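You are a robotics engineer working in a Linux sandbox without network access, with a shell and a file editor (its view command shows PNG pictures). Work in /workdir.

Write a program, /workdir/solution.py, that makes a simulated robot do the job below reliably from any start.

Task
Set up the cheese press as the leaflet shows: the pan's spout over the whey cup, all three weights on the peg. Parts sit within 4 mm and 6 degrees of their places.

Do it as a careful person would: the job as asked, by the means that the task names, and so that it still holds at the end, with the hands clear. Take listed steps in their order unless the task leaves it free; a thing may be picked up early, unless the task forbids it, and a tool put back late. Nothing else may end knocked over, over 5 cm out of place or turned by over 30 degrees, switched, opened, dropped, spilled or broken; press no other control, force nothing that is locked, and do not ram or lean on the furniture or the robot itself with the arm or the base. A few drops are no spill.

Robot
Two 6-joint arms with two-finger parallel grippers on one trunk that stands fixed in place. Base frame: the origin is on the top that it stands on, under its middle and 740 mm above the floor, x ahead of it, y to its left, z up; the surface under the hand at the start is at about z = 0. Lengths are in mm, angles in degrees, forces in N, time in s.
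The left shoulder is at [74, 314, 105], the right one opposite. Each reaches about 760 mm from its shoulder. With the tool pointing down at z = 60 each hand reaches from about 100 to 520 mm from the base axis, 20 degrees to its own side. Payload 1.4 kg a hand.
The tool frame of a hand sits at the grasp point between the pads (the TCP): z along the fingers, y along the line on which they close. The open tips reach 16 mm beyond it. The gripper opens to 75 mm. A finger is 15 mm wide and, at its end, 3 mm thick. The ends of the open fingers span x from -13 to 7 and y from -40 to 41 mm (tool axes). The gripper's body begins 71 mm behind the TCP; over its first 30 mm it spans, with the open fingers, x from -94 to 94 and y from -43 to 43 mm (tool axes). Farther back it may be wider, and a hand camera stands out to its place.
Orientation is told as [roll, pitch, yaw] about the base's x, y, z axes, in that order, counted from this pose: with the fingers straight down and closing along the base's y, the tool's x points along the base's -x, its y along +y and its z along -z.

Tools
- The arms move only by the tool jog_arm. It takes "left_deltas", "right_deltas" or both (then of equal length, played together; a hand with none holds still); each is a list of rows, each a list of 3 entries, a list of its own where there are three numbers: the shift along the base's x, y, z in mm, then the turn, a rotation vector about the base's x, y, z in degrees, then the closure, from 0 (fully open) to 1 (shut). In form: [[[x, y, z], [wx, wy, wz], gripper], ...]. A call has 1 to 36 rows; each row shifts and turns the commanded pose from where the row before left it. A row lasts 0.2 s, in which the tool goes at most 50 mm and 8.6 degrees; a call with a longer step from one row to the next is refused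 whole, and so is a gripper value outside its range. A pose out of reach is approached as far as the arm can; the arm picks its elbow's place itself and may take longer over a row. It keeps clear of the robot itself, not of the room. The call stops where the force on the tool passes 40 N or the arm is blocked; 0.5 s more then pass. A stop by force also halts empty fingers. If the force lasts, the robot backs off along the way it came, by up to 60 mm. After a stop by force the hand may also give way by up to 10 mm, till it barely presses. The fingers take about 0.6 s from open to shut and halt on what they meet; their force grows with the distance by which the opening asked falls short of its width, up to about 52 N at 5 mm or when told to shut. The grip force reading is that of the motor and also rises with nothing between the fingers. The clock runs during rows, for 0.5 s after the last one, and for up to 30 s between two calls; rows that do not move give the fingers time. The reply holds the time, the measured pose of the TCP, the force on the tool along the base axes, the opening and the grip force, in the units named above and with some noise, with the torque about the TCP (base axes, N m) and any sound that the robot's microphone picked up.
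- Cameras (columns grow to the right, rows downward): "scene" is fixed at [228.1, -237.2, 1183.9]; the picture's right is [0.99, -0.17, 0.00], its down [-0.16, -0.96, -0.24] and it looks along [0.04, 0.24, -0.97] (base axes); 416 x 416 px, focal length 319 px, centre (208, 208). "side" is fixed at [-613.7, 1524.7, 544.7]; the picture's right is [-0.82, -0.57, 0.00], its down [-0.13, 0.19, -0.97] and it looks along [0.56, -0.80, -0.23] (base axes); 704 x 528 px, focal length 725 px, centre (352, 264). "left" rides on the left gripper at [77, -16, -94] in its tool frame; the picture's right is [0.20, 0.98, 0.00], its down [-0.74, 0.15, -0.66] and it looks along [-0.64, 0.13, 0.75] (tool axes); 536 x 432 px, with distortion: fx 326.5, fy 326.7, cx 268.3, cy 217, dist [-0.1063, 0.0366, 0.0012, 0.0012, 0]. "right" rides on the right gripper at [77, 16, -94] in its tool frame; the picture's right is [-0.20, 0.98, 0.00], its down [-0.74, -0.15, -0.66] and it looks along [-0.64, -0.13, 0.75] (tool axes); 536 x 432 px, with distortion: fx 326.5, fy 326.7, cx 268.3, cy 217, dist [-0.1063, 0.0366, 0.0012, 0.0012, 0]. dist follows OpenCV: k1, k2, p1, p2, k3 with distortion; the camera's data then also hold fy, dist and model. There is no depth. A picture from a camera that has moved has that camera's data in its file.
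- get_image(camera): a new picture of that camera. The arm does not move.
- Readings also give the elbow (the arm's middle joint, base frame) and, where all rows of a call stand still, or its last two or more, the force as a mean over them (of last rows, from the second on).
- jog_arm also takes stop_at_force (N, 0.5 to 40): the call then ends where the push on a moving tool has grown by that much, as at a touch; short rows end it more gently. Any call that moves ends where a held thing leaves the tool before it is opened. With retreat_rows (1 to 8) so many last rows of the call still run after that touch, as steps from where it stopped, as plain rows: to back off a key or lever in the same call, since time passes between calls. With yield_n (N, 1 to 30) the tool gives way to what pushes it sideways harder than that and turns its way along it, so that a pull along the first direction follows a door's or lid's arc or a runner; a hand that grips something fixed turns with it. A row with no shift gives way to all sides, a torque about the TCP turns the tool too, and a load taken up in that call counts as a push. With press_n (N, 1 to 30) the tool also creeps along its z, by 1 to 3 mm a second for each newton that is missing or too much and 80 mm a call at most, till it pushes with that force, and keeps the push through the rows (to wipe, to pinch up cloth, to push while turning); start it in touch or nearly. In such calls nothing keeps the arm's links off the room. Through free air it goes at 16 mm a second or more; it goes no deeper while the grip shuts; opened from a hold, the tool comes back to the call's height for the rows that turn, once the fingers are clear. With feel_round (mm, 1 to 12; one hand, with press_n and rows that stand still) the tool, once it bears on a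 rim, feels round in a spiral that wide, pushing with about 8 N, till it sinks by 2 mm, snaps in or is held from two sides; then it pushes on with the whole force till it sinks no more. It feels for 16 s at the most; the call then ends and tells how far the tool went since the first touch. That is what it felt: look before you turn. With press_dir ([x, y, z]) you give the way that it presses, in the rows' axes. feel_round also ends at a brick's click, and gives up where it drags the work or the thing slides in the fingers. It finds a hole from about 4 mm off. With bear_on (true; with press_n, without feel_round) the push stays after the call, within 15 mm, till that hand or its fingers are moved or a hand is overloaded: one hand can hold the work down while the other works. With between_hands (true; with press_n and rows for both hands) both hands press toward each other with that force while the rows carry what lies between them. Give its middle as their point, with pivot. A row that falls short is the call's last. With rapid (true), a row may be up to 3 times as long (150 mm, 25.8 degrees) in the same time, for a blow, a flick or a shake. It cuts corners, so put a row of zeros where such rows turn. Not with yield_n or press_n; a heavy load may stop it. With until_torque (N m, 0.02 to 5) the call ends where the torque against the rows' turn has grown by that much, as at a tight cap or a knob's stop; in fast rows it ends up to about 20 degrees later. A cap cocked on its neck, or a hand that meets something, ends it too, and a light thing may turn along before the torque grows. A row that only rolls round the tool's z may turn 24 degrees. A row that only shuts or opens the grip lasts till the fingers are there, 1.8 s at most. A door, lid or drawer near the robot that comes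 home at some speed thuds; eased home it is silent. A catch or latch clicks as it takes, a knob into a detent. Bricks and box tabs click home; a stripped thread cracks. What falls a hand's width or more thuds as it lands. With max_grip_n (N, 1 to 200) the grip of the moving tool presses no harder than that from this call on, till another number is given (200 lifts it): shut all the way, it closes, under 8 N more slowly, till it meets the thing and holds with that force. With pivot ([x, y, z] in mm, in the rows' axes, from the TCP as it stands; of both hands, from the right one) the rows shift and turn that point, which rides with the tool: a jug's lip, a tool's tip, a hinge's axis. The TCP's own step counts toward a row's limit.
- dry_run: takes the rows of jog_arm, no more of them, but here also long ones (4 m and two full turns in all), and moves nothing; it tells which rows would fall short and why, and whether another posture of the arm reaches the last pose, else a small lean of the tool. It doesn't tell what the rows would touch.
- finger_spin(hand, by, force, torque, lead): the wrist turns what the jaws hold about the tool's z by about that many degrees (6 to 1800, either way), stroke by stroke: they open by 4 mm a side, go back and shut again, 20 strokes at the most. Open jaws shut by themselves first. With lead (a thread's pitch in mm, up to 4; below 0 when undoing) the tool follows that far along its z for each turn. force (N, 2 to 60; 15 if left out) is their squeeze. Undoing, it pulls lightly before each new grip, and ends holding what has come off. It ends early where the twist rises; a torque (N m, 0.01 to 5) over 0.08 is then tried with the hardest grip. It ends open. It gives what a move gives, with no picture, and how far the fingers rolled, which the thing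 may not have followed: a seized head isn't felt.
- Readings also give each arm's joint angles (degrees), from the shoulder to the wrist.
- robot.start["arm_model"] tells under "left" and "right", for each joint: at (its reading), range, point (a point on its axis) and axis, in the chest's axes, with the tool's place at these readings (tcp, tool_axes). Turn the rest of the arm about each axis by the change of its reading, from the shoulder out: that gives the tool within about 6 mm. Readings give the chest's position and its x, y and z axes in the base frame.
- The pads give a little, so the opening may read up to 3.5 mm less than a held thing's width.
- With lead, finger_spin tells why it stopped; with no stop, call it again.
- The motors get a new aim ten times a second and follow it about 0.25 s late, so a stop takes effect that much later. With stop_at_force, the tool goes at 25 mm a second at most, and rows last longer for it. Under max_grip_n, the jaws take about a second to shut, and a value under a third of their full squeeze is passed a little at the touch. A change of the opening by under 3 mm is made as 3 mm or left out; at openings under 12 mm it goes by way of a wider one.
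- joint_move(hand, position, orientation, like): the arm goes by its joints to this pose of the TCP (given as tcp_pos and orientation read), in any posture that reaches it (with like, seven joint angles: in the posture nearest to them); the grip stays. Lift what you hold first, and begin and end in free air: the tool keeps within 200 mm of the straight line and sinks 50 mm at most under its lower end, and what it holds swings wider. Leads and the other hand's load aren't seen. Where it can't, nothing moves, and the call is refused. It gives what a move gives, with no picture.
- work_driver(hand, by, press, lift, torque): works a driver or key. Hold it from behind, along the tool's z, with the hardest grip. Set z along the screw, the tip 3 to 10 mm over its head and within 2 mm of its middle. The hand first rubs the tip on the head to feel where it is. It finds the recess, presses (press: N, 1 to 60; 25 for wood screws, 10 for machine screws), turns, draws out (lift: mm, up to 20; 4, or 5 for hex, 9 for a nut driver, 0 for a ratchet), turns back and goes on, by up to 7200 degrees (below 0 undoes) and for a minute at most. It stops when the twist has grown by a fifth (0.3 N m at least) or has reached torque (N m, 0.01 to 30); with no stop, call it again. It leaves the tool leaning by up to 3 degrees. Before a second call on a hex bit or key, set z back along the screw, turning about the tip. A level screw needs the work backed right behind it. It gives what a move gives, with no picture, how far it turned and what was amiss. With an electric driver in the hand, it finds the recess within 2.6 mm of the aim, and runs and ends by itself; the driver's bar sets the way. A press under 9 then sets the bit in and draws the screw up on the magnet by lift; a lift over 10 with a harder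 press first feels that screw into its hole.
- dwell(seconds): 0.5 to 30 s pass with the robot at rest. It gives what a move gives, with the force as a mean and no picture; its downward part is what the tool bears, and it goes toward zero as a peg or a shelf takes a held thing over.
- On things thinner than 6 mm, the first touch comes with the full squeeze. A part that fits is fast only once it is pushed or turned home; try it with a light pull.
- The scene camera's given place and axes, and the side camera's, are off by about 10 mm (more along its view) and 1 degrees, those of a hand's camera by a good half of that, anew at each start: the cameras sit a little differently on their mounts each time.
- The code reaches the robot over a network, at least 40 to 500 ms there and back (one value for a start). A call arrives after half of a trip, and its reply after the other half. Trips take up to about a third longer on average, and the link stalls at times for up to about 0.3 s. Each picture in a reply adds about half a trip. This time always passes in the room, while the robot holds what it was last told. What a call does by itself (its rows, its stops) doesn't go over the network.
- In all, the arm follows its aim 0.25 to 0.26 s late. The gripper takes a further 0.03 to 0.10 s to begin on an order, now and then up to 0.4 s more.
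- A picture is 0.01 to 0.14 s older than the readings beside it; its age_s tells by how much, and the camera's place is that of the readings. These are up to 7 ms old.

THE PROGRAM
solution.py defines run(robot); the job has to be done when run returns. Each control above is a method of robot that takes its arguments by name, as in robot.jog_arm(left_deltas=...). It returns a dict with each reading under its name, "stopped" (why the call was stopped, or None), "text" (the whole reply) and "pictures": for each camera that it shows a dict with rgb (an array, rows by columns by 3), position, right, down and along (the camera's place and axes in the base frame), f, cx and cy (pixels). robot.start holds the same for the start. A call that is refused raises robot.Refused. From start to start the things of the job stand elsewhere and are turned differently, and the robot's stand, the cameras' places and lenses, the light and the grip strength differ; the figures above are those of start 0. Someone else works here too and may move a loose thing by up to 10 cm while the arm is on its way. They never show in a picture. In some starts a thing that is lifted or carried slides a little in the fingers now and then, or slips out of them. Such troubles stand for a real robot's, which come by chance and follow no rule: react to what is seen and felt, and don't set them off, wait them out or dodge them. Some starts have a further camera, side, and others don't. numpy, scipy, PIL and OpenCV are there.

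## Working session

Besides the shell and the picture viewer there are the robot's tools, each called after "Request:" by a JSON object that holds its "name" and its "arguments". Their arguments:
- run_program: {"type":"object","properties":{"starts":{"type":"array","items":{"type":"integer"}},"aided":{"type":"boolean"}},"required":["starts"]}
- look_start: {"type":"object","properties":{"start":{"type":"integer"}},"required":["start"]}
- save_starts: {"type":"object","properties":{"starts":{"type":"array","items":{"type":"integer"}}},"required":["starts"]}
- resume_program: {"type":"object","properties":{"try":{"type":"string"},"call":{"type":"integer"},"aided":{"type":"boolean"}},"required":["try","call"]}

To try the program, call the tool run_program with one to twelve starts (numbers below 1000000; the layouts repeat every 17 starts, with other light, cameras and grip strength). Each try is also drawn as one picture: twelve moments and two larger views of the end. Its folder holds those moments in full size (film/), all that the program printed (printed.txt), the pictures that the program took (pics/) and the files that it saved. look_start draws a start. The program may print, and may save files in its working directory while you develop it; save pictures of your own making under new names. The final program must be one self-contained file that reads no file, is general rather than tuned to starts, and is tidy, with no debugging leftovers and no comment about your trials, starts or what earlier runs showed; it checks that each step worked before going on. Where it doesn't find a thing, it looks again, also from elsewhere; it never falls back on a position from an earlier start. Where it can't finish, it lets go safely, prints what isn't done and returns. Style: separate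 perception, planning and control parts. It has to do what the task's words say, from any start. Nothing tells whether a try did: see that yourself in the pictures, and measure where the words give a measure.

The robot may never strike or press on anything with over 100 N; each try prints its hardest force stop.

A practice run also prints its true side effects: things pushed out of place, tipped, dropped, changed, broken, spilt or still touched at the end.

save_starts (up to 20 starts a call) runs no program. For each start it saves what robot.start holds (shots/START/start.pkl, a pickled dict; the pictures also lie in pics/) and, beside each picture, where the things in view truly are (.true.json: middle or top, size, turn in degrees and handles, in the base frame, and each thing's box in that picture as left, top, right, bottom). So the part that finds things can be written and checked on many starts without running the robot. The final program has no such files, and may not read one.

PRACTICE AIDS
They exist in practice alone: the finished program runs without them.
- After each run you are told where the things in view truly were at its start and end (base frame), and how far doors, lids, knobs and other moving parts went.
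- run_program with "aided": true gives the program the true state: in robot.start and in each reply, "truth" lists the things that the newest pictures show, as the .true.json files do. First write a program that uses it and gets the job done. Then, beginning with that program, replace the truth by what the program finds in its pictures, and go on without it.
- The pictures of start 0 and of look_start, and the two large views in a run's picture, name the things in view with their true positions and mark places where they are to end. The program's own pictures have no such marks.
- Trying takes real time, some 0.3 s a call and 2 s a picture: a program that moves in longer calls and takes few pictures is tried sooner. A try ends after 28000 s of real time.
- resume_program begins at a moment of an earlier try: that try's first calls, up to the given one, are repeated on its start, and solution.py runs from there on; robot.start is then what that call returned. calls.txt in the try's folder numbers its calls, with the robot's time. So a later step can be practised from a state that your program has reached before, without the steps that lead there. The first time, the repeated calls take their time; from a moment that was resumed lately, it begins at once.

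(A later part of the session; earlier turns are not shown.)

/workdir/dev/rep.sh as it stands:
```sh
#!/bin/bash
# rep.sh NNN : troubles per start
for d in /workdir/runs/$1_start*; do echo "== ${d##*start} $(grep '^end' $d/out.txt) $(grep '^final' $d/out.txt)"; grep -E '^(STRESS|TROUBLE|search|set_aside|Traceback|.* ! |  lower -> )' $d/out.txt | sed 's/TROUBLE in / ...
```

Request:
{"name": "run_program", "arguments": {"starts": [204,205,206,207,208,209,210,211,212,213,214,215], "aided": true}}

```text
start 204: the program ran to its end; ended at 1004 s after 912 calls; force stops 0; side effects: none; picture: runs/019_start204/film.png
truly, at the start (base frame, mm): cheese press base middle [297.0, 138.0, 27.0], turned -8.0 degrees; guide post middle [504.0, 553.0, 101.0], turned -90.0 degrees; guide post middle [504.0, 498.0, 101.0], turned -90.0 degrees; guide post middle [504.0, 443.0, 101.0], turned -90.0 degrees; guide post middle [504.0, 388.0, 101.0], turned -90.0 degrees; whey cup middle [231.0, -482.0, 28.0], turned -23.0 degrees; drip pan middle [267.0, -210.0, 18.0], turned -114.0 degrees; filled cheese mould middle [429.0, -242.0, 48.0], turned -159.0 degrees; round follower middle [430.0, -395.0, 27.0], turned -90.0 degrees; pusher block middle [322.0, -391.0, 31.0], turned 161.0 degrees; pressing plate middle [329.0, 472.0, 61.0], turned -90.0 degrees; iron weight middle [226.0, 312.0, 18.0], turned 40.0 degrees; iron weight middle [313.0, 291.0, 21.0], turned -180.0 degrees; iron weight middle [469.0, 316.0, 21.0], turned -90.0 degrees; right press board middle [345.0, -365.0, 4.0], turned -90.0 degrees; left press board middle [389.0, 427.0, 17.0], turned -90.0 degrees
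truly, at the end (base frame, mm): cheese press base middle [297.0, 138.0, 27.0], turned -8.0 degrees; guide post middle [198.0, 214.0, 113.0], turned -138.0 degrees; guide post middle [181.0, 92.0, 113.0], turned -168.0 degrees; guide post middle [340.0, 195.0, 113.0], turned -128.0 degrees; guide post middle [325.0, 72.0, 113.0], turned -137.0 degrees; whey cup middle [389.0, 126.0, 26.0], turned 139.0 degrees; drip pan middle [288.0, 139.0, 60.0], turned -9.0 degrees; filled cheese mould middle [261.0, 145.0, 96.0], turned -101.0 degrees; round follower middle [262.0, 147.0, 129.0], turned 5.0 degrees; pusher block middle [261.0, 147.0, 145.0], turned -88.0 degrees; pressing plate middle [260.0, 144.0, 220.0], turned 172.0 degrees; iron weight middle [226.0, 308.0, 18.0], turned 25.0 degrees; iron weight middle [260.0, 145.0, 221.0], turned -169.0 degrees; iron weight middle [261.0, 143.0, 195.0], turned -99.0 degrees; right press board middle [345.0, -365.0, 4.0], turned -90.0 degrees; left press board middle [389.0, 427.0, 17.0], turned -90.0 degrees
Stopped: the weight is not in its place: no route.
Not in place: weight

start 205: the program ran to its end; ended at 985 s after 864 calls; force stops 0; side effects: none; picture: runs/019_start205/film.png
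truly, at the start (base frame, mm): cheese press base middle [395.0, 76.0, 27.0], turned -97.0 degrees; guide post middle [505.0, 550.0, 101.0], turned -90.0 degrees; guide post middle [505.0, 495.0, 101.0], turned -90.0 degrees; guide post middle [505.0, 440.0, 101.0], turned -90.0 degrees; guide post middle [505.0, 385.0, 101.0], turned -90.0 degrees; whey cup middle [210.0, -462.0, 28.0], turned -7.0 degrees; drip pan middle [248.0, -215.0, 18.0], turned -56.0 degrees; filled cheese mould middle [420.0, -280.0, 48.0], turned -90.0 degrees; round follower middle [430.0, -395.0, 27.0], turned -90.0 degrees; pusher block middle [440.0, -530.0, 28.0], turned -143.0 degrees; pressing plate middle [303.0, 447.0, 61.0], turned 3.0 degrees; iron weight middle [290.0, 313.0, 21.0], turned -90.0 degrees; iron weight middle [380.0, 313.0, 21.0], turned -90.0 degrees; iron weight middle [470.0, 313.0, 21.0], turned -90.0 degrees; right press board middle [345.0, -365.0, 4.0], turned -90.0 degrees; left press board middle [390.0, 425.0, 17.0], turned -90.0 degrees
truly, at the end (base frame, mm): cheese press base middle [395.0, 76.0, 27.0], turned -97.0 degrees; guide post middle [347.0, 191.0, 113.0], turned -143.0 degrees; guide post middle [328.0, 48.0, 113.0], turned -152.0 degrees; guide post middle [470.0, 175.0, 113.0], turned -128.0 degrees; guide post middle [450.0, 32.0, 113.0], turned -131.0 degrees; whey cup middle [382.0, -15.0, 26.0], turned 137.0 degrees; drip pan middle [395.0, 86.0, 60.0], turned -98.0 degrees; filled cheese mould middle [399.0, 112.0, 96.0], turned -45.0 degrees; round follower middle [400.0, 114.0, 129.0], turned -31.0 degrees; pusher block middle [400.0, 113.0, 145.0], turned -54.0 degrees; pressing plate middle [398.0, 111.0, 220.0], turned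 -100.0 degrees; iron weight middle [399.0, 112.0, 247.0], turned -147.0 degrees; iron weight middle [399.0, 112.0, 221.0], turned -137.0 degrees; iron weight middle [397.0, 112.0, 195.0], turned -141.0 degrees; right press board middle [345.0, -365.0, 4.0], turned -90.0 degrees; left press board middle [390.0, 425.0, 17.0], turned -90.0 degrees
The cheese press is set up.

start 206: the program ran to its end; ended at 1121 s after 801 calls; force stops 0; side effects: none; picture: runs/019_start206/film.png
truly, at the start (base frame, mm): cheese press base middle [333.0, 94.0, 27.0], turned 176.0 degrees; guide post middle [503.0, 552.0, 101.0], turned -89.0 degrees; guide post middle [504.0, 497.0, 101.0], turned -89.0 degrees; guide post middle [505.0, 442.0, 101.0], turned -89.0 degrees; guide post middle [506.0, 387.0, 101.0], turned -89.0 degrees; whey cup middle [295.0, -484.0, 28.0], turned -174.0 degrees; drip pan middle [238.0, -339.0, 18.0], turned 61.0 degrees; filled cheese mould middle [402.0, -284.0, 48.0], turned -86.0 degrees; round follower middle [419.0, -398.0, 27.0], turned -86.0 degrees; pusher block middle [180.0, -511.0, 28.0], turned -109.0 degrees; pressing plate middle [357.0, 476.0, 61.0], turned -86.0 degrees; iron weight middle [250.0, 316.0, 21.0], turned -59.0 degrees; iron weight middle [388.0, 294.0, 21.0], turned -21.0 degrees; iron weight middle [472.0, 314.0, 21.0], turned -89.0 degrees; right press board middle [333.0, -374.0, 4.0], turned -86.0 degrees; left press board middle [390.0, 425.0, 17.0], turned -89.0 degrees
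truly, at the end (base frame, mm): cheese press base middle [333.0, 94.0, 27.0], turned 176.0 degrees; guide post middle [301.0, 159.0, 113.0], turned -151.0 degrees; guide post middle [293.0, 35.0, 113.0], turned -160.0 degrees; guide post middle [445.0, 149.0, 113.0], turned -134.0 degrees; guide post middle [437.0, 25.0, 113.0], turned -135.0 degrees; whey cup middle [241.0, 100.0, 26.0], turned -175.0 degrees; drip pan middle [342.0, 93.0, 60.0], turned 176.0 degrees; filled cheese mould middle [370.0, 92.0, 96.0], turned -46.0 degrees; round follower middle [370.0, 92.0, 129.0], turned -24.0 degrees; pusher block middle [369.0, 91.0, 145.0], turned 32.0 degrees; pressing plate middle [369.0, 93.0, 220.0], turned 176.0 degrees; iron weight middle [369.0, 93.0, 247.0], turned -46.0 degrees; iron weight middle [370.0, 93.0, 221.0], turned -63.0 degrees; iron weight middle [370.0, 93.0, 195.0], turned -121.0 degrees; right press board middle [333.0, -374.0, 4.0], turned -86.0 degrees; left press board middle [390.0, 425.0, 17.0], turned -89.0 degrees
The cheese press is set up.

start 207: the program ran to its end; ended at 1015 s after 892 calls; force stops 0; side effects: none; picture: runs/019_start207/film.png
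truly, at the start (base frame, mm): cheese press base middle [330.0, 217.0, 27.0], turned -171.0 degrees; guide post middle [482.0, 638.0, 101.0], turned -90.0 degrees; guide post middle [481.0, 583.0, 101.0], turned -90.0 degrees; guide post middle [481.0, 528.0, 101.0], turned -90.0 degrees; guide post middle [481.0, 473.0, 101.0], turned -90.0 degrees; whey cup middle [182.0, -383.0, 25.0], turned -25.0 degrees; drip pan middle [207.0, -218.0, 18.0], turned -106.0 degrees; filled cheese mould middle [432.0, -182.0, 48.0], turned -174.0 degrees; round follower middle [430.0, -295.0, 27.0], turned -90.0 degrees; pusher block middle [408.0, -389.0, 31.0], turned -171.0 degrees; pressing plate middle [327.0, 574.0, 61.0], turned 5.0 degrees; iron weight middle [265.0, 402.0, 21.0], turned -90.0 degrees; iron weight middle [355.0, 402.0, 21.0], turned -90.0 degrees; iron weight middle [445.0, 401.0, 21.0], turned -90.0 degrees; right press board middle [345.0, -265.0, 4.0], turned -90.0 degrees; left press board middle [366.0, 514.0, 17.0], turned -90.0 degrees
truly, at the end (base frame, mm): cheese press base middle [330.0, 217.0, 27.0], turned -171.0 degrees; guide post middle [285.0, 272.0, 113.0], turned -135.0 degrees; guide post middle [305.0, 150.0, 113.0], turned -159.0 degrees; guide post middle [426.0, 295.0, 113.0], turned -111.0 degrees; guide post middle [447.0, 173.0, 113.0], turned -131.0 degrees; whey cup middle [239.0, 201.0, 26.0], turned -153.0 degrees; drip pan middle [339.0, 219.0, 60.0], turned -170.0 degrees; filled cheese mould middle [365.0, 223.0, 96.0], turned -150.0 degrees; round follower middle [366.0, 222.0, 129.0], turned -40.0 degrees; pusher block middle [366.0, 221.0, 145.0], turned -101.0 degrees; pressing plate middle [366.0, 221.0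, 220.0], turned 9.0 degrees; iron weight middle [365.0, 222.0, 247.0], turned -85.0 degrees; iron weight middle [366.0, 221.0, 221.0], turned -125.0 degrees; iron weight middle [366.0, 222.0, 195.0], turned -125.0 degrees; right press board middle [345.0, -265.0, 4.0], turned -90.0 degrees; left press board middle [366.0, 514.0, 17.0], turned -90.0 degrees
The cheese press is set up.

start 208: the program ran to its end; ended at 585 s after 479 calls; force stops 0; side effects: none; picture: runs/019_start208/film.png
truly, at the start (base frame, mm): cheese press base middle [363.0, 83.0, 27.0], turned -95.0 degrees; guide post middle [482.0, 548.0, 101.0], turned -87.0 degrees; guide post middle [485.0, 493.0, 101.0], turned -87.0 degrees; guide post middle [488.0, 438.0, 101.0], turned -87.0 degrees; guide post middle [490.0, 383.0, 101.0], turned -87.0 degrees; whey cup middle [255.0, -470.0, 28.0], turned -90.0 degrees; drip pan middle [237.0, -329.0, 18.0], turned 84.0 degrees; filled cheese mould middle [420.0, -280.0, 48.0], turned -90.0 degrees; round follower middle [430.0, -395.0, 27.0], turned -90.0 degrees; pusher block middle [377.0, -512.0, 31.0], turned 82.0 degrees; pressing plate middle [344.0, 465.0, 61.0], turned 12.0 degrees; iron weight middle [279.0, 301.0, 21.0], turned -87.0 degrees; iron weight middle [359.0, 320.0, 21.0], turned 87.0 degrees; iron weight middle [459.0, 309.0, 21.0], turned -87.0 degrees; right press board middle [345.0, -365.0, 4.0], turned -90.0 degrees; left press board middle [373.0, 417.0, 17.0], turned -87.0 degrees
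truly, at the end (base frame, mm): cheese press base middle [363.0, 83.0, 27.0], turned -95.0 degrees; guide post middle [482.0, 548.0, 101.0], turned -87.0 degrees; guide post middle [485.0, 493.0, 101.0], turned -87.0 degrees; guide post middle [403.0, 231.0, 8.0], turned -106.0 degrees; guide post middle [421.0, 42.0, 113.0], turned -144.0 degrees; whey cup middle [354.0, -7.0, 26.0], turned 43.0 degrees; drip pan middle [365.0, 92.0, 60.0], turned -95.0 degrees; filled cheese mould middle [366.0, 119.0, 96.0], turned -39.0 degrees; round follower middle [366.0, 121.0, 129.0], turned -17.0 degrees; pusher block middle [367.0, 121.0, 145.0], turned 170.0 degrees; pressing plate middle [344.0, 465.0, 61.0], turned 12.0 degrees; iron weight middle [279.0, 301.0, 21.0], turned -87.0 degrees; iron weight middle [359.0, 320.0, 21.0], turned 87.0 degrees; iron weight middle [459.0, 309.0, 21.0], turned -87.0 degrees; cheese press leaflet middle [584.0, 14.0, 133.0], turned -93.0 degrees; left press board middle [373.0, 417.0, 17.0], turned -87.0 degrees
Stopped: the guide post is not in its place: no place to rest.
Not in place: guide post, guide post, guide post, pressing plate, weight, weight, weight

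start 209: the program ran to its end; ended at 931 s after 612 calls; force stops 0; side effects: none; picture: runs/019_start209/film.png
truly, at the start (base frame, mm): cheese press base middle [350.0, 171.0, 27.0], turned 159.0 degrees; guide post middle [511.0, 607.0, 101.0], turned -92.0 degrees; guide post middle [509.0, 552.0, 101.0], turned -92.0 degrees; guide post middle [508.0, 497.0, 101.0], turned -92.0 degrees; guide post middle [506.0, 442.0, 101.0], turned -92.0 degrees; whey cup middle [317.0, -440.0, 28.0], turned -160.0 degrees; drip pan middle [231.0, -260.0, 18.0], turned 131.0 degrees; filled cheese mould middle [409.0, -183.0, 48.0], turned -147.0 degrees; round follower middle [430.0, -345.0, 27.0], turned -90.0 degrees; pusher block middle [465.0, -451.0, 31.0], turned -91.0 degrees; pressing plate middle [334.0, 532.0, 61.0], turned -92.0 degrees; iron weight middle [232.0, 371.0, 20.0], turned -60.0 degrees; iron weight middle [368.0, 357.0, 21.0], turned -1.0 degrees; iron weight middle [447.0, 355.0, 21.0], turned -12.0 degrees; right press board middle [345.0, -315.0, 4.0], turned -90.0 degrees; left press board middle [392.0, 485.0, 17.0], turned -92.0 degrees
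truly, at the end (base frame, mm): cheese press base middle [350.0, 171.0, 27.0], turned 159.0 degrees; guide post middle [511.0, 607.0, 101.0], turned -92.0 degrees; guide post middle [384.0, 490.0, 30.0], turned -77.0 degrees; guide post middle [474.0, 189.0, 113.0], turned -145.0 degrees; guide post middle [431.0, 69.0, 113.0], turned -145.0 degrees; whey cup middle [266.0, 204.0, 26.0], turned -14.0 degrees; drip pan middle [360.0, 168.0, 60.0], turned 160.0 degrees; filled cheese mould middle [384.0, 159.0, 96.0], turned -91.0 degrees; round follower middle [191.0, 231.0, 35.0], turned -92.0 degrees; pusher block middle [206.0, 227.0, 30.0], turned -95.0 degrees; pressing plate middle [334.0, 532.0, 61.0], turned -92.0 degrees; iron weight middle [232.0, 371.0, 20.0], turned -60.0 degrees; iron weight middle [368.0, 357.0, 21.0], turned -1.0 degrees; iron weight middle [447.0, 355.0, 21.0], turned -12.0 degrees; right press board middle [345.0, -315.0, 4.0], turned -90.0 degrees; left press board middle [392.0, 485.0, 17.0], turned -92.0 degrees
Stopped: the base was not found.
Not in place: guide post, guide post, pressing plate, weight, weight, weight

start 210: the program ran to its end; ended at 1029 s after 754 calls; force stops 0; side effects: none; picture: runs/019_start210/film.png
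truly, at the start (base frame, mm): cheese press base middle [246.0, 127.0, 27.0], turned -172.0 degrees; guide post middle [500.0, 552.0, 101.0], turned -89.0 degrees; guide post middle [501.0, 497.0, 101.0], turned -89.0 degrees; guide post middle [502.0, 442.0, 101.0], turned -89.0 degrees; guide post middle [502.0, 387.0, 101.0], turned -89.0 degrees; whey cup middle [325.0, -268.0, 28.0], turned -14.0 degrees; drip pan middle [186.0, -210.0, 17.0], turned 97.0 degrees; filled cheese mould middle [294.0, -400.0, 48.0], turned -95.0 degrees; round follower middle [428.0, -405.0, 27.0], turned -90.0 degrees; pusher block middle [431.0, -488.0, 31.0], turned 83.0 degrees; pressing plate middle [307.0, 466.0, 61.0], turned 95.0 degrees; iron weight middle [257.0, 295.0, 21.0], turned -63.0 degrees; iron weight middle [356.0, 303.0, 21.0], turned -1.0 degrees; iron weight middle [441.0, 295.0, 21.0], turned -66.0 degrees; right press board middle [343.0, -375.0, 4.0], turned -90.0 degrees; left press board middle [387.0, 426.0, 17.0], turned -89.0 degrees
truly, at the end (base frame, mm): cheese press base middle [246.0, 127.0, 27.0], turned -172.0 degrees; guide post middle [203.0, 183.0, 113.0], turned -158.0 degrees; guide post middle [219.0, 61.0, 113.0], turned -167.0 degrees; guide post middle [345.0, 203.0, 113.0], turned -127.0 degrees; guide post middle [362.0, 80.0, 113.0], turned -138.0 degrees; whey cup middle [156.0, 114.0, 26.0], turned -6.0 degrees; drip pan middle [255.0, 129.0, 60.0], turned -172.0 degrees; filled cheese mould middle [282.0, 132.0, 96.0], turned -4.0 degrees; round follower middle [282.0, 132.0, 129.0], turned -7.0 degrees; pusher block middle [282.0, 131.0, 145.0], turned 175.0 degrees; pressing plate middle [282.0, 131.0, 220.0], turned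 8.0 degrees; iron weight middle [281.0, 132.0, 247.0], turned -49.0 degrees; iron weight middle [282.0, 130.0, 221.0], turned 2.0 degrees; iron weight middle [283.0, 131.0, 195.0], turned -43.0 degrees; right press board middle [343.0, -375.0, 4.0], turned -90.0 degrees; left press board middle [387.0, 426.0, 17.0], turned -89.0 degrees
Not in place: weight

start 211: the program ran to its end; ended at 531 s after 352 calls; force stops 0; side effects: none; picture: runs/019_start211/film.png
truly, at the start (base frame, mm): cheese press base middle [223.0, 100.0, 27.0], turned -174.0 degrees; guide post middle [505.0, 500.0, 101.0], turned -90.0 degrees; guide post middle [505.0, 445.0, 101.0], turned -90.0 degrees; guide post middle [505.0, 390.0, 101.0], turned -90.0 degrees; guide post middle [505.0, 335.0, 101.0], turned -90.0 degrees; whey cup middle [193.0, -533.0, 28.0], turned 43.0 degrees; drip pan middle [236.0, -262.0, 18.0], turned -158.0 degrees; filled cheese mould middle [400.0, -319.0, 48.0], turned -87.0 degrees; round follower middle [417.0, -433.0, 27.0], turned -87.0 degrees; pusher block middle [328.0, -521.0, 31.0], turned -15.0 degrees; pressing plate middle [242.0, 441.0, 61.0], turned -92.0 degrees; iron weight middle [397.0, 342.0, 21.0], turned -116.0 degrees; iron weight middle [380.0, 263.0, 21.0], turned -90.0 degrees; iron weight middle [470.0, 263.0, 21.0], turned -90.0 degrees; right press board middle [330.0, -408.0, 4.0], turned -87.0 degrees; left press board middle [390.0, 375.0, 17.0], turned -90.0 degrees
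truly, at the end (base frame, mm): cheese press base middle [220.0, 92.0, 27.0], turned -177.0 degrees; guide post middle [493.0, 430.0, 101.0], turned -104.0 degrees; guide post middle [482.0, 377.0, 101.0], turned -99.0 degrees; guide post middle [466.0, 331.0, 101.0], turned -112.0 degrees; guide post middle [332.0, 36.0, 113.0], turned -145.0 degrees; whey cup middle [129.0, 88.0, 26.0], turned 106.0 degrees; drip pan middle [230.0, 94.0, 60.0], turned -177.0 degrees; filled cheese mould middle [255.0, 94.0, 96.0], turned -28.0 degrees; round follower middle [255.0, 95.0, 129.0], turned -9.0 degrees; pusher block middle [255.0, 96.0, 145.0], turned 82.0 degrees; pressing plate middle [224.0, 424.0, 61.0], turned -103.0 degrees; iron weight middle [357.0, 296.0, 21.0], turned -126.0 degrees; iron weight middle [326.0, 225.0, 21.0], turned -100.0 degrees; iron weight middle [414.0, 206.0, 21.0], turned -101.0 degrees; left press board middle [358.0, 335.0, 17.0], turned -101.0 degrees; cheese press leaflet middle [618.0, -86.0, 133.0], turned -89.0 degrees
Stopped: the guide post is not in its place: no place to rest.
Not in place: guide post, guide post, guide post, pressing plate, weight, weight, weight

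start 212: the program ran to its end; ended at 1644 s after 1112 calls; force stops 1, the hardest at 40 N; side effects: none; picture: runs/019_start212/film.png
truly, at the start (base frame, mm): cheese press base middle [374.0, 163.0, 27.0], turned 108.0 degrees; guide post middle [505.0, 650.0, 101.0], turned -90.0 degrees; guide post middle [505.0, 595.0, 101.0], turned -90.0 degrees; guide post middle [505.0, 540.0, 101.0], turned -90.0 degrees; guide post middle [505.0, 485.0, 101.0], turned -90.0 degrees; whey cup middle [292.0, -352.0, 28.0], turned 116.0 degrees; drip pan middle [230.0, -212.0, 18.0], turned 154.0 degrees; filled cheese mould middle [411.0, -178.0, 48.0], turned -89.0 degrees; round follower middle [427.0, -314.0, 27.0], turned -43.0 degrees; pusher block middle [370.0, -424.0, 28.0], turned -178.0 degrees; pressing plate middle [330.0, 570.0, 61.0], turned -90.0 degrees; iron weight middle [241.0, 423.0, 21.0], turned 165.0 degrees; iron weight middle [380.0, 413.0, 21.0], turned -90.0 degrees; iron weight middle [470.0, 413.0, 21.0], turned -90.0 degrees; right press board middle [338.0, -264.0, 4.0], turned -89.0 degrees; left press board middle [390.0, 525.0, 17.0], turned -90.0 degrees
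truly, at the end (base frame, mm): cheese press base middle [322.0, 150.0, 27.0], turned 107.0 degrees; guide post middle [505.0, 650.0, 101.0], turned -90.0 degrees; guide post middle [505.0, 595.0, 101.0], turned -90.0 degrees; guide post middle [505.0, 540.0, 101.0], turned -90.0 degrees; guide post middle [505.0, 485.0, 101.0], turned -90.0 degrees; whey cup middle [410.0, -150.0, 28.0], turned -134.0 degrees; drip pan middle [324.0, 142.0, 60.0], turned 109.0 degrees; filled cheese mould middle [332.0, 118.0, 96.0], turned -53.0 degrees; round follower middle [334.0, 119.0, 130.0], turned 10.0 degrees; pusher block middle [370.0, -424.0, 28.0], turned -178.0 degrees; pressing plate middle [330.0, 570.0, 61.0], turned -90.0 degrees; iron weight middle [241.0, 423.0, 21.0], turned 165.0 degrees; iron weight middle [380.0, 413.0, 21.0], turned -90.0 degrees; iron weight middle [470.0, 413.0, 21.0], turned -90.0 degrees; right press board middle [338.0, -264.0, 4.0], turned -89.0 degrees; left press board middle [390.0, 525.0, 17.0], turned -90.0 degrees
Stopped: the pusher block is not in its place.
Not in place: pusher block, guide post, guide post, guide post, guide post, pressing plate, weight, weight, weight

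start 213: the program ran to its end; ended at 407 s after 340 calls; force stops 0; side effects: none; picture: runs/019_start213/film.png
truly, at the start (base frame, mm): cheese press base middle [334.0, 157.0, 27.0], turned -88.0 degrees; guide post middle [500.0, 642.0, 101.0], turned -89.0 degrees; guide post middle [500.0, 587.0, 101.0], turned -89.0 degrees; guide post middle [501.0, 532.0, 101.0], turned -89.0 degrees; guide post middle [502.0, 477.0, 101.0], turned -89.0 degrees; whey cup middle [292.0, -378.0, 28.0], turned -30.0 degrees; drip pan middle [202.0, -231.0, 18.0], turned 97.0 degrees; filled cheese mould middle [420.0, -180.0, 48.0], turned -90.0 degrees; round follower middle [385.0, -291.0, 27.0], turned -85.0 degrees; pusher block middle [455.0, -399.0, 31.0], turned 72.0 degrees; pressing plate middle [296.0, 565.0, 61.0], turned -8.0 degrees; iron weight middle [278.0, 400.0, 21.0], turned -5.0 degrees; iron weight middle [379.0, 403.0, 21.0], turned -89.0 degrees; iron weight middle [469.0, 405.0, 21.0], turned -89.0 degrees; right press board middle [345.0, -265.0, 4.0], turned -90.0 degrees; left press board middle [387.0, 515.0, 17.0], turned -89.0 degrees
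truly, at the end (base frame, mm): cheese press base middle [334.0, 157.0, 27.0], turned -88.0 degrees; guide post middle [500.0, 642.0, 101.0], turned -89.0 degrees; guide post middle [500.0, 587.0, 101.0], turned -89.0 degrees; guide post middle [501.0, 532.0, 101.0], turned -89.0 degrees; guide post middle [499.0, 472.0, 101.0], turned -92.0 degrees; whey cup middle [337.0, 65.0, 26.0], turned 92.0 degrees; drip pan middle [334.0, 167.0, 60.0], turned -87.0 degrees; filled cheese mould middle [331.0, 193.0, 96.0], turned -55.0 degrees; round follower middle [332.0, 194.0, 129.0], turned -22.0 degrees; pusher block middle [332.0, 195.0, 145.0], turned 148.0 degrees; pressing plate middle [296.0, 565.0, 61.0], turned -8.0 degrees; iron weight middle [278.0, 400.0, 21.0], turned -5.0 degrees; iron weight middle [379.0, 403.0, 21.0], turned -89.0 degrees; iron weight middle [469.0, 405.0, 21.0], turned -89.0 degrees; left press board middle [387.0, 515.0, 17.0], turned -89.0 degrees; right press board middle [345.0, -265.0, 4.0], turned -90.0 degrees
Stopped: the guide post is not in its place: no place to rest.
Not in place: guide post, guide post, guide post, guide post, pressing plate, weight, weight, weight

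start 214: the program ran to its end; ended at 1045 s after 761 calls; force stops 0; side effects: none; picture: runs/019_start214/film.png
truly, at the start (base frame, mm): cheese press base middle [398.0, 53.0, 27.0], turned -93.0 degrees; guide post middle [500.0, 542.0, 101.0], turned -90.0 degrees; guide post middle [500.0, 487.0, 101.0], turned -90.0 degrees; guide post middle [500.0, 432.0, 101.0], turned -90.0 degrees; guide post middle [498.0, 383.0, 101.0], turned -92.0 degrees; whey cup middle [198.0, -492.0, 28.0], turned -162.0 degrees; drip pan middle [229.0, -202.0, 18.0], turned 128.0 degrees; filled cheese mould middle [408.0, -260.0, 48.0], turned 160.0 degrees; round follower middle [405.0, -381.0, 27.0], turned -89.0 degrees; pusher block middle [343.0, -513.0, 28.0], turned -180.0 degrees; pressing plate middle [312.0, 440.0, 61.0], turned -8.0 degrees; iron weight middle [245.0, 290.0, 21.0], turned 156.0 degrees; iron weight middle [374.0, 305.0, 21.0], turned -90.0 degrees; iron weight middle [464.0, 305.0, 21.0], turned -90.0 degrees; right press board middle [320.0, -352.0, 4.0], turned -89.0 degrees; left press board middle [384.0, 417.0, 17.0], turned -90.0 degrees
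truly, at the end (base frame, mm): cheese press base middle [398.0, 53.0, 27.0], turned -93.0 degrees; guide post middle [341.0, 165.0, 113.0], turned -149.0 degrees; guide post middle [334.0, 21.0, 113.0], turned -157.0 degrees; guide post middle [465.0, 159.0, 113.0], turned -118.0 degrees; guide post middle [458.0, 15.0, 113.0], turned -162.0 degrees; whey cup middle [392.0, -38.0, 26.0], turned -13.0 degrees; drip pan middle [398.0, 64.0, 60.0], turned -92.0 degrees; filled cheese mould middle [399.0, 90.0, 96.0], turned -155.0 degrees; round follower middle [400.0, 90.0, 129.0], turned -31.0 degrees; pusher block middle [400.0, 90.0, 145.0], turned -79.0 degrees; pressing plate middle [399.0, 90.0, 220.0], turned -93.0 degrees; iron weight middle [398.0, 89.0, 247.0], turned 65.0 degrees; iron weight middle [398.0, 90.0, 221.0], turned -152.0 degrees; iron weight middle [399.0, 90.0, 195.0], turned -131.0 degrees; right press board middle [320.0, -352.0, 4.0], turned -89.0 degrees; left press board middle [385.0, 417.0, 17.0], turned -90.0 degrees
The cheese press is set up.

start 215: the program ran to its end; ended at 401 s after 339 calls; force stops 0; side effects: none; picture: runs/019_start215/film.png
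truly, at the start (base frame, mm): cheese press base middle [348.0, 93.0, 27.0], turned 164.0 degrees; guide post middle [501.0, 564.0, 101.0], turned -88.0 degrees; guide post middle [502.0, 510.0, 101.0], turned -88.0 degrees; guide post middle [504.0, 455.0, 101.0], turned -88.0 degrees; guide post middle [505.0, 400.0, 101.0], turned -88.0 degrees; whey cup middle [237.0, -519.0, 28.0], turned 153.0 degrees; drip pan middle [245.0, -227.0, 18.0], turned 51.0 degrees; filled cheese mould middle [413.0, -283.0, 48.0], turned -88.0 degrees; round follower middle [289.0, -414.0, 27.0], turned 110.0 degrees; pusher block middle [394.0, -508.0, 31.0], turned 129.0 degrees; pressing plate middle [328.0, 479.0, 61.0], turned -88.0 degrees; iron weight middle [281.0, 329.0, 21.0], turned -122.0 degrees; iron weight middle [371.0, 320.0, 21.0], turned -165.0 degrees; iron weight middle [462.0, 317.0, 21.0], turned 90.0 degrees; right press board middle [341.0, -371.0, 4.0], turned -88.0 degrees; left press board middle [389.0, 436.0, 17.0], turned -88.0 degrees
truly, at the end (base frame, mm): cheese press base middle [348.0, 93.0, 27.0], turned 164.0 degrees; guide post middle [501.0, 564.0, 101.0], turned -88.0 degrees; guide post middle [502.0, 510.0, 101.0], turned -88.0 degrees; guide post middle [504.0, 455.0, 101.0], turned -88.0 degrees; guide post middle [506.0, 400.0, 101.0], turned -86.0 degrees; whey cup middle [261.0, 118.0, 26.0], turned -162.0 degrees; drip pan middle [358.0, 91.0, 60.0], turned 160.0 degrees; filled cheese mould middle [385.0, 82.0, 96.0], turned -40.0 degrees; round follower middle [385.0, 83.0, 129.0], turned -150.0 degrees; pusher block middle [384.0, 82.0, 145.0], turned -156.0 degrees; pressing plate middle [328.0, 479.0, 61.0], turned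 -88.0 degrees; iron weight middle [281.0, 329.0, 21.0], turned -122.0 degrees; iron weight middle [371.0, 320.0, 21.0], turned -165.0 degrees; iron weight middle [462.0, 317.0, 21.0], turned 90.0 degrees; left press board middle [389.0, 436.0, 17.0], turned -88.0 degrees; cheese press leaflet middle [619.0, -3.0, 133.0], turned -87.0 degrees
Stopped: the guide post is not in its place: no place to rest.
Not in place: guide post, guide post, guide post, guide post, pressing plate, weight, weight, weight
```

```bash
cd /workdir; W=150 N=12 dev/rep.sh 019
```

```text
== 204 end #911 t1004 real2068 cpu216 final pos0.5z20 pos0.3z20 pos1.0z20 pos1.5z20 cup1.6z6 pan1.0z50y-1 mou1.9z56 fol4.1z110 blo3.9z122 pla1.3z168y0 wei168.6z5t13 wei2.1z208 wei0.2z182
      1 place: OutOfReach('no route') @['place', 'travel', 'route', 'plan_route']
      1 place: Trouble('the weight lies badly in the hand') @['place', 'plan_placing']
      1 set_aside wei #835 t909
      1 place: OutOfReach('no route') @['place', 'travel', 'route', 'plan_route']
      1 set_aside wei #836 t915
      1 place: OutOfReach('no route') @['place', 'travel', 'route', 'plan_route']
      1 place: Trouble('the weight lies badly in the hand') @['place', 'plan_placing']
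      1 set_aside wei #890 t974
      1 place: OutOfReach('no route') @['place', 'travel', 'route', 'plan_route']
      1 set_aside wei #891 t978
      1 place: OutOfReach('no route') @['place', 'travel', 'route', 'plan_route']
      1 set_aside wei #892 t982
== 205 end #863 t985 real1936 cpu199 final pos0.4z20 pos1.2z20t1 pos1.2z20t1 pos2.5z20t1 cup1.9z6 pan0.8z50y-1 mou0.5z56 fol1.9z110 blo0.9z122 pla1.9z168y-3 wei0.5z234 wei0.5z208 wei2.5z182
== 206 end #800 t1120 real2064 cpu174 final pos1.1z20 pos0.5z20 pos0.9z20 pos0.4z20 cup0.8z6 pan1.0z50y0 mou0.8z56 fol0.8z110 blo0.6z122 pla1.6z168y0 wei1.6z234 wei1.7z208 wei1.7z182
      1 pick: Missing('the whey cup was not in sight') @['pick', 'expect']
      1 search cup #32 t75
== 207 end #891 t1015 real1951 cpu190 final pos0.7z20 pos0.4z20 pos1.5z20 pos0.3z20 cup1.8z6 pan1.3z50y1 mou1.1z56 fol0.7z110 blo1.7z122 pla1.7z168y0 wei1.3z234 wei1.7z208 wei0.7z182
== 208 end #478 t585 real1039 cpu108 final pos365.5z8 pos311.5z8 pos55.0z-84t90 pos0.7z20 cup1.5z6 pan1.5z50y0 mou0.4z56 fol1.6z110 blo1.8z122 pla346.3z8y-73 wei201.5z8 wei200.8z8 wei211.1z8
      1 STRESS drop pos
      1 pick: Stopped('injected slip') @['pick']
      1 line_up: Stopped('the left arm stopped: stopped in row 3 (left hand): the held thing left the tool; the commanded pose is now the measured one') @['li
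      1 search pos #478 t585
      1 rest: OutOfReach('no place to rest') @['rest', 'plan_rest']
      1 search pos #478 t585
      1 rest: OutOfReach('no place to rest') @['rest', 'plan_rest']
      1 search pos #478 t585
      1 rest: OutOfReach('no place to rest') @['rest', 'plan_rest']
      1 search pos #478 t585
      1 rest: OutOfReach('no place to rest') @['rest', 'plan_rest']
      1 search pos #478 t585
== 209 end #611 t931 real1684 cpu153 final pos403.8z8 pos252.4z-62t90 pos1.1z20 pos5.6z20t3 cup1.4z6 pan1.3z50y1 mou1.1z56 fol206.4z16t105 blo191.0z8t104 pla377.4z8y-71 wei261.8z7t16 wei199.7z8 wei206.9z8
      1 pick: Missing('the whey cup was not in sight') @['pick', 'expect']
      1 search cup #34 t79
      1 STRESS drop pos
      1 pick: Stopped('injected slip') @['pick']
      1 line_up: Missing('the base was not in sight') @['line_up', 'check']
      1 search bas #538 t774
      1 search: NotFound('the base was not found') @['search']
      1 set_aside pos #587 t881
      1 line_up: OutOfReach('the left arm can not get there') @['line_up', 'settle', 'glide', 'line']
      1 release: Missing('the guide post was not in sight') @['release', 'expect']
== 210 end #753 t1028 real1865 cpu180 final pos0.9z20 pos0.6z20 pos0.5z20 pos0.7z20 cup0.7z6 pan1.1z50y0 mou0.2z56 fol0.2z110 blo1.1z122 pla1.1z168y0 wei1.1z234 wei2.1z208 wei1.4z182
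== 211 end #351 t530 real896 cpu94 final pos318.3z8t5 pos268.1z8t5 pos221.9z8t6 pos0.5z20 cup0.9z6 pan1.5z50y0 mou1.5z56 fol1.8z110 blo2.5z122 pla331.7z8y74 wei225.7z8 wei148.4z8 wei193.4z8
      1 STRESS drop pos
      1 pick: Stopped('injected slip') @['pick']
      1 place: Stopped('the left arm stopped: stopped in row 10 (left hand): the held thing left the tool; the commanded pose is now the measured one') @['pla
      1 search pos #351 t530
      1 rest: OutOfReach('no place to rest') @['rest', 'plan_rest']
      1 search pos #351 t530
      1 rest: OutOfReach('no place to rest') @['rest', 'plan_rest']
      1 search pos #351 t530
      1 rest: OutOfReach('no place to rest') @['rest', 'plan_rest']
      1 search pos #351 t530
      1 rest: OutOfReach('no place to rest') @['rest', 'plan_rest']
      1 search pos #351 t530
== 212 end #1111 t1644 real2849 cpu244 final pos467.6z8 pos415.2z8 pos363.6z8 pos313.1z8 cup404.1z8 pan1.8z50y2 mou3.0z56 fol4.1z112 blo540.4z6t16 pla454.9z8y-17 wei321.3z8 wei301.6z8 wei328.0z8
      1   #89 ! None ['stops so far: 1, the hardest at 40 N']
      1 pick: Stopped('the left arm stopped: stopped in row 6 (left hand): the force on the tool passed its limit at 40 N (the readings are from after the sto
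      1   #91 ! None ['stops so far: 1, the hardest at 40 N']
      1   #94 ! None ['stops so far: 1, the hardest at 40 N']
      1   #96 ! None ['stops so far: 1, the hardest at 40 N']
      1   #99 ! None ['stops so far: 1, the hardest at 40 N']
      1   #101 ! None ['stops so far: 1, the hardest at 40 N']
      1   #103 ! None ['stops so far: 1, the hardest at 40 N']
      1   #105 ! None ['stops so far: 1, the hardest at 40 N']
      1   #106 ! None ['stops so far: 1, the hardest at 40 N']
      1   #108 ! None ['stops so far: 1, the hardest at 40 N']
      1   #111 ! None ['stops so far: 1, the hardest at 40 N']
== 213 end #339 t406 real773 cpu84 final pos389.6z8 pos337.1z8 pos285.9z8 pos230.6z8t5 cup0.6z6 pan0.1z50y1 mou1.8z56 fol0.9z110 blo1.7z122 pla373.3z8y80 wei213.7z8 wei214.6z8 wei251.6z8
      1 STRESS drop pos
      1 pick: Stopped('injected slip') @['pick']
      1 place: Stopped('the left arm stopped: stopped in row 3 (left hand): the held thing left the tool; the commanded pose is now the measured one') @['plac
      1 search pos #339 t406
      1 rest: OutOfReach('no place to rest') @['rest', 'plan_rest']
      1 search pos #339 t406
      1 rest: OutOfReach('no place to rest') @['rest', 'plan_rest']
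      1 search pos #339 t406
      1 rest: OutOfReach('no place to rest') @['rest', 'plan_rest']
      1 search pos #339 t406
      1 rest: OutOfReach('no place to rest') @['rest', 'plan_rest']
      1 search pos #339 t406
== 214 end #760 t1045 real1983 cpu178 final pos0.9z20 pos0.3z20 pos1.1z20 pos0.7z20 cup1.3z6 pan1.4z50y1 mou1.1z56 fol0.6z110 blo0.6z122 pla1.1z168y0 wei2.0z234 wei2.0z208 wei1.1z182
== 215 end #338 t401 real742 cpu78 final pos436.1z8 pos387.4z8 pos334.1z8 pos277.7z8t1 cup1.0z6 pan1.0z50y-4 mou2.1z56 fol1.9z110 blo1.3z122 pla399.9z8y-72 wei266.4z8 wei237.4z8 wei247.0z8
      1 STRESS drop pos
      1 pick: Stopped('injected slip') @['pick']
      1 search pos #338 t401
      1 rest: OutOfReach('no place to rest') @['rest', 'plan_rest']
      1 search pos #338 t401
      1 rest: OutOfReach('no place to rest') @['rest', 'plan_rest']
      1 search pos #338 t401
      1 rest: OutOfReach('no place to rest') @['rest', 'plan_rest']
      1 search pos #338 t401
      1 rest: OutOfReach('no place to rest') @['rest', 'plan_rest']
      1 search pos #338 t401
      1 rest: OutOfReach('no place to rest') @['rest', 'plan_rest']
```

```bash
cd /workdir && grep -v 'stops so far' runs/019_start212/out.txt | awk '/^fit cup/{f=1} f' | cut -c1-190 | head -120; sed -n '38,44p' runs/018_start122/calls.txt | cut -c1-200
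```

```text
fit cup #29 t76
pick cup #29 t76
  #29 open r (75,) -> w75.0 f0.1
  #31 t80 mv r v40 n1 d120 to[ 291 -361  102] off[-0.4  0.4  0.6] 0.2deg F[ 0 -1  1] 
  #32 see r: pan91/96d5[-1,-6,-0|2/0] cup90/175d6[-2,-8,-0|1/0] fol86/73d1[-3,-9,-2|2/0]
  #32 open r (75,) -> w75.0 f0.0
  #34 t85 mv r v40 n1 d14 to[ 279 -354  104] off[-0.1  0.1 -0.1] 0.3deg F[ 1 -1  1] 
  #35 see r: pan92/87d1[-1,-5,-1|2/0] cup90/187d1[-3,-8,-0|1/0] fol87/79d1[-3,-10,-2|2/0]
  #37 t89 mv r v12 n4 d32 to[ 284 -357   71] off[-0.7 -1.6  0.1] 0.6deg F[0 0 2] 
  #38 see r: pan90/85d0[-1,-6,-1|2/0] cup82/221d1[-3,-8,-0|1/0] fol80/71d1[-3,-10,-3|2/0]
  #40 t93 mv r v12 n4 d32 to[ 289 -360   40] off[ 0.3  0.5 -0.6] 0.3deg F[0 0 2] 
  #41 shut r (14,) -> w55.2 f14.7
  #43 t99 mv r v12 n4 d38 to[ 289 -359   75] off[-1.6  0.4 -2.5] 0.5deg F[ 0  0 -3] 
  #44 see r: pan91/82d1[-2,-6,-0|2/0] cup77/239d2[-2,-8,-0|1/1] fol86/68d0[-3,-10,-3|2/0]
  move right goal [205. 115.   0.] value -0.12 lean 10 grasp [ 0.  0. 32.] held [-0.2  0.1 30.1]
place cup #44 t99
  #46 t107 mv r v26 n2 d482 to[205 115  98] off[-0.7  2.6  2.7] 0.6deg F[-1 -5 -3] 
line_up cup #46 t107
  doubt 2.66 z2.21
watch left #46 t107
  #48 t113 mv l v40 n2 d238 to[378 192 114] off[-3.   0.6 -2.1] 0.9deg F[-2 -1 -1] 
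  #48 open l (75,) -> w75.0 f0.1
  #49 see r: bas62/261d3[4,-4,-0|0/0] cup74/242d1[2,-2,1|3/2]
  #50 see l: bas69/466d5[5,-3,-0|0/0] ~blo17/51d3[-16,672,1|1/16] cup78/61d1[2,-1,0|2/2]
  #52 t119 mv r v12 n6 d50 to[205 116  48] off[-0.3  0.5  1.2] 0.3deg F[0 0 1] 
  #53 see r: bas64/186d1[5,-3,-0|0/0] cup70/242d0[2,-1,-0|1/1]
  #54 see l: bas69/469d0[5,-3,-0|0/0] ~blo22/52d2[-16,672,1|1/16]
  #56 t123 mv r v12 n1 d8 to[205 116  40] off[ 0.2 -0.2  0.4] 0.5deg F[0 1 1] 
lower cup #56 t123
  #58 t126 mv r v4 n2 d6 to[205 116  35] off[-1.2 -0.2 -1.5] 0.3deg F[-2 -6  0] 
  #60 t128 mv r v4 n2 d5 to[205 116  29] off[ 0.3 -0.6  1.9] 0.1deg F[-1  1  0] 
  #62 t130 mv r v4 n2 d2 to[205 116  29] off[-1.2 -0.5  0.3] 0.2deg F[-1 -2  2] 
  #63 see r: bas72/107d1[5,-3,-0|0/0] cup71/243d0[1,-2,1|0/0]
  #64 see l: bas69/470d0[5,-3,-0|0/0] ~blo20/51d3[-16,672,1|1/16]
  lower misfit [1.  0.5 0.1]
release cup #64 t130
  #66 t134 mv r v12 n1 d0 to[205 116  29] off[ 0.  -0.9  0.3] 0.1deg F[-1 -4  0] 
  #67 open r (71,) -> w70.6 f0.0
  #69 t138 mv r v12 n5 d45 to[203 110  74] off[-0.1 -1.7 -4.6] 0.7deg F[1 0 0] 
  #70 see r: bas68/218d2[5,-3,-0|0/0] cup85/212d0[3,-2,1|0/0]
  #71 see l: bas68/468d0[5,-4,-0|0/0] ~blo30/38d7[-16,672,1|1/16] cup66/96d2[3,-0,-0|0/0]
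pick cup #71 t138
  #71 open l (75,) -> w75.0 f0.0
rest right #71 t138
  #73 t146 mv r v40 n2 d505 to[ 257 -372  215] off[-2.   0.6  4.4] 0.9deg F[1 0 2] 
  #75 t153 mv l v40 n1 d188 to[205 114  97] off[-0.  -0.9  0.4] 0.3deg F[ 1 -1  1] 
  #76 see l: ~bas22/348d1[58,10,-0|0/0] cup90/182d4[3,-1,0|0/0]
  #78 t157 mv l v12 n4 d31 to[205 114  64] off[ 0.8 -0.   1. ] 0.3deg F[ 0 -1  4] 
  #79 see l: ~bas18/172d4[58,10,-0|0/0] cup87/220d1[3,-1,0|1/0]
  #81 t161 mv l v12 n4 d32 to[205 114  32] off[-0.6  1.3 29.6] 1.3deg F[-1 -2 26] 
  #83 t163 mv l v12 n3 d30 to[205 114  32] off[-0.9  1.9 27.2] 0.9deg F[-2 -4 31] 
  #85 t166 mv l v12 n3 d27 to[205 114  32] off[-1.   1.9 26.8] 1.0deg F[-3 -4 35] 
  #87 t169 mv l v12 n3 d27 to[205 114  32] off[-2.9  6.  32.8] 1.1deg F[0 0 2] 
  #87 open l (75,) -> w75.0 f0.0
  #89 t171 mv l v12 n4 d32 to[202 120  97] off[ 2.4 -3.2 -2.5] 1.1deg F[ 0  0 -2] 
TROUBLE in pick: Stopped('the left arm stopped: stopped in row 6 (left hand): the force on the tool passed its limit at 40 N (the readings are from after the stop); the commanded pose is now
recover  #89 t171
pick cup #89 t171
  #89 open l (75,) -> w75.0 f0.0
  #91 t176 mv l v40 n1 d4 to[206 115  97] off[-2.2  1.  -4.9] 1.5deg F[ 1 -3  0] 
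  #92 see l: ~bas16/143d3[58,9,-0|0/0] cup87/187d2[3,-2,2|1/0]
  #94 t180 mv l v12 n3 d26 to[205 113  66] off[ 1.9 -4.3 -6.8] 0.6deg F[1 0 2] 
  #96 t182 mv l v12 n1 d8 to[205 113  66] off[-0.1  1.5 -2.5] 0.9deg F[ 0 -3  0] 
  #97 see l: ~bas11/142d1[58,9,-0|0/0] cup80/223d2[4,-2,2|1/0]
  #99 t185 mv l v12 n3 d29 to[206 113  34] off[-1.6 -6.9  0.9] 1.2deg F[-3 -1  5] 
  #101 t188 mv l v12 n1 d7 to[206 113  34] off[-1.7 -4.6  1.1] 1.7deg F[-3 -5  2] 
  #103 t190 mv l v12 n1 d5 to[206 113  34] off[-1.5 -5.7  0.2] 1.4deg F[-4 -4  5] 
  #105 t192 mv l v12 n1 d6 to[206 113  34] off[-2.2 -4.4  0.1] 1.1deg F[-6 -2  3] 
  #106 shut l (14,) -> w54.9 f13.7
  #108 t198 mv l v12 n4 d38 to[208 119  68] off[1.9 2.7 0. ] 0.7deg F[ 0  0 -2] 
  #109 see l: ~bas14/161d1[58,9,-0|0/0] cup81/247d7[4,-1,3|1/0]
  move left goal [351.1 246.6   6. ] value 1.44 lean 0 grasp [ 0.  0. 32.] held [ 4.3 -1.3 28.4]
place cup #109 t198
  #113 t211 mv l v26 n2 d188 to[352 242  96] off[-1.8 -0.  -2.2] 2.1deg F[-3 -1  0] 
line_up cup #113 t211
  doubt 2.27 z1.85
watch right #113 t211
  #115 t217 mv r v40 n2 d536 to[220 159 146] off[ 0.3 -1.9 -1.9] 0.9deg F[ 0 -3 -1] 
  #116 open r (75,) -> w74.5 f0.1
  #117 see l: ~bas19/289d4[58,9,-0|0/0] cup78/248d0[6,-2,0|2/1] ~blo24/57d10[-16,672,1|1/16] wei82/71d4[10,-4,0|1/0]
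  #118 see r: ~bas30/485d3[58,9,-0|0/0] cup71/78d2[6,-3,1|2/1] ~blo33/73d12[-16,672,1|1/16] wei63/53d2[7,-3,0|1/0]
TROUBLE in line_up: Missing('the base was not in sight') @['line_up', 'check']
recover  #118 t218
search bas #119 t223
rest left #119 t223
  #121 t230 mv l v26 n2 d556 to[-112  546  138] off[ -3.6 -13.5  -0.1] 2.0deg F[ 0  1 -1] 
rest right #121 t230
  #125 t241 mv r v40 n1 d772 to[-106 -538  200] off[ 3.6 -3.3  2.6] 0.9deg F[ 1  0 -2] 
  #126 find blo True [286.1 237.2   7. ] [-84,662,1|2/16]
  #126 find bas True [334.8 112.    0. ] [4,-3,0|0/0]
place cup #126 t241
  #130 t254 mv l v26 n2 d508 to[297 239  96] off[-3.5 -3.1 -7. ] 2.0deg F[-1  0  2] 
line_up cup #130 t254
  doubt 2.49 z1.78
watch right #130 t254
  #132 t265 mv r v40 n2 d741 to[149 155 186] off[ 2.7 -0.6  0.4] 0.8deg F[ 0 -5 -2] 
  #132 open r (75,) -> w74.5 f0.0
  #133 see l: bas69/258d2[4,-2,0|0/0] cup76/248d0[5,-2,1|2/2] ~blo29/86d2[-84,662,1|2/16]
  #134 see r: bas68/327d3[4,-3,0|0/0] cup75/71d1[5,-2,1|2/2] ~blo21/68d6[-84,662,1|2/16]
  #136 t270 mv l v12 n4 d39 to[297 239  50] off[-0.8  0.3 -4.3] 1.6deg F[1 0 0] 
  #138 t272 mv l v12 n1 d4 to[297 239  50] off[ 0.  -0.1 -1.5] 0.2deg F[ 2 -1 -1] 
  #139 see l: bas68/246d2[4,-2,0|0/0] cup76/206d0[5,-1,1|1/1] ~blo26/133d2[-84,662,1|2/16]
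  #140 see r: bas72/226d1[4,-2,0|0/0] cup64/43d1[5,-2,1|0/1] ~blo21/55d6[-84,662,1|2/16]
  doubt 0.78 z0.54
  #142 t277 mv l v12 n1 d5 to[297 240  43] off[0.7 0.  1.5] 0.3deg F[ 0 -1  0] 
lower cup #142 t277
  #144 t279 mv l v4 n2 d6 to[297 240  38] off[-0.2  0.7 -1.1] 0.6deg F[ 1 -1  2] 
  #146 t282 mv l v4 n2 d3 to[297 240  34] off[0.1 0.2 0.9] 0.2deg F[ 3 -1  0] 
  #147 see l: bas70/179d1[4,-3,0|0/0] cup76/121d0[5,-2,1|0/0] ~blo31/107d5[-84,662,1|2/16]
  #148 see r: bas71/209d0[4,-2,0|0/0] blo51/51d5[-81,656,3|7/16]
  lower misfit [0.5 0.8 0.4]
release cup bas #148 t282
  #150 t286 mv l v12 n1 d0 to[298 240  35] off[-1.4  1.3  0.1] 0.5deg F[-2  1 -1] 
  #151 open l (71,) -> w71.1 f0.1
  #153 t290 mv l v12 n5 d45 to[298 242  80] off[0.2 0.9 2.3] 0.9deg F[ 0 -1 -3] 
  #154 see l: bas68/387d1[4,-2,0|0/0] cup94/106d2[4,-1,1|0/0] ~blo17/116d2[-81,656,3|7/16]
  #155 see r: bas66/301d1[4,-2,0|0/0] ~cup16/22d0[5,-2,1|0/0] blo48/78d0[-81,656,3|6/16]
  fit misfit [0.8 0.8 0.4]
fit pan #155 t290
pick pan #155 t290
38 79.8 s jog_arm
39 79.9 s dry_run
40 81.9 s jog_arm
41 83.3 s jog_arm
42 84.7 s jog_arm
43 84.8 s dry_run
44 89.2 s jog_arm
```

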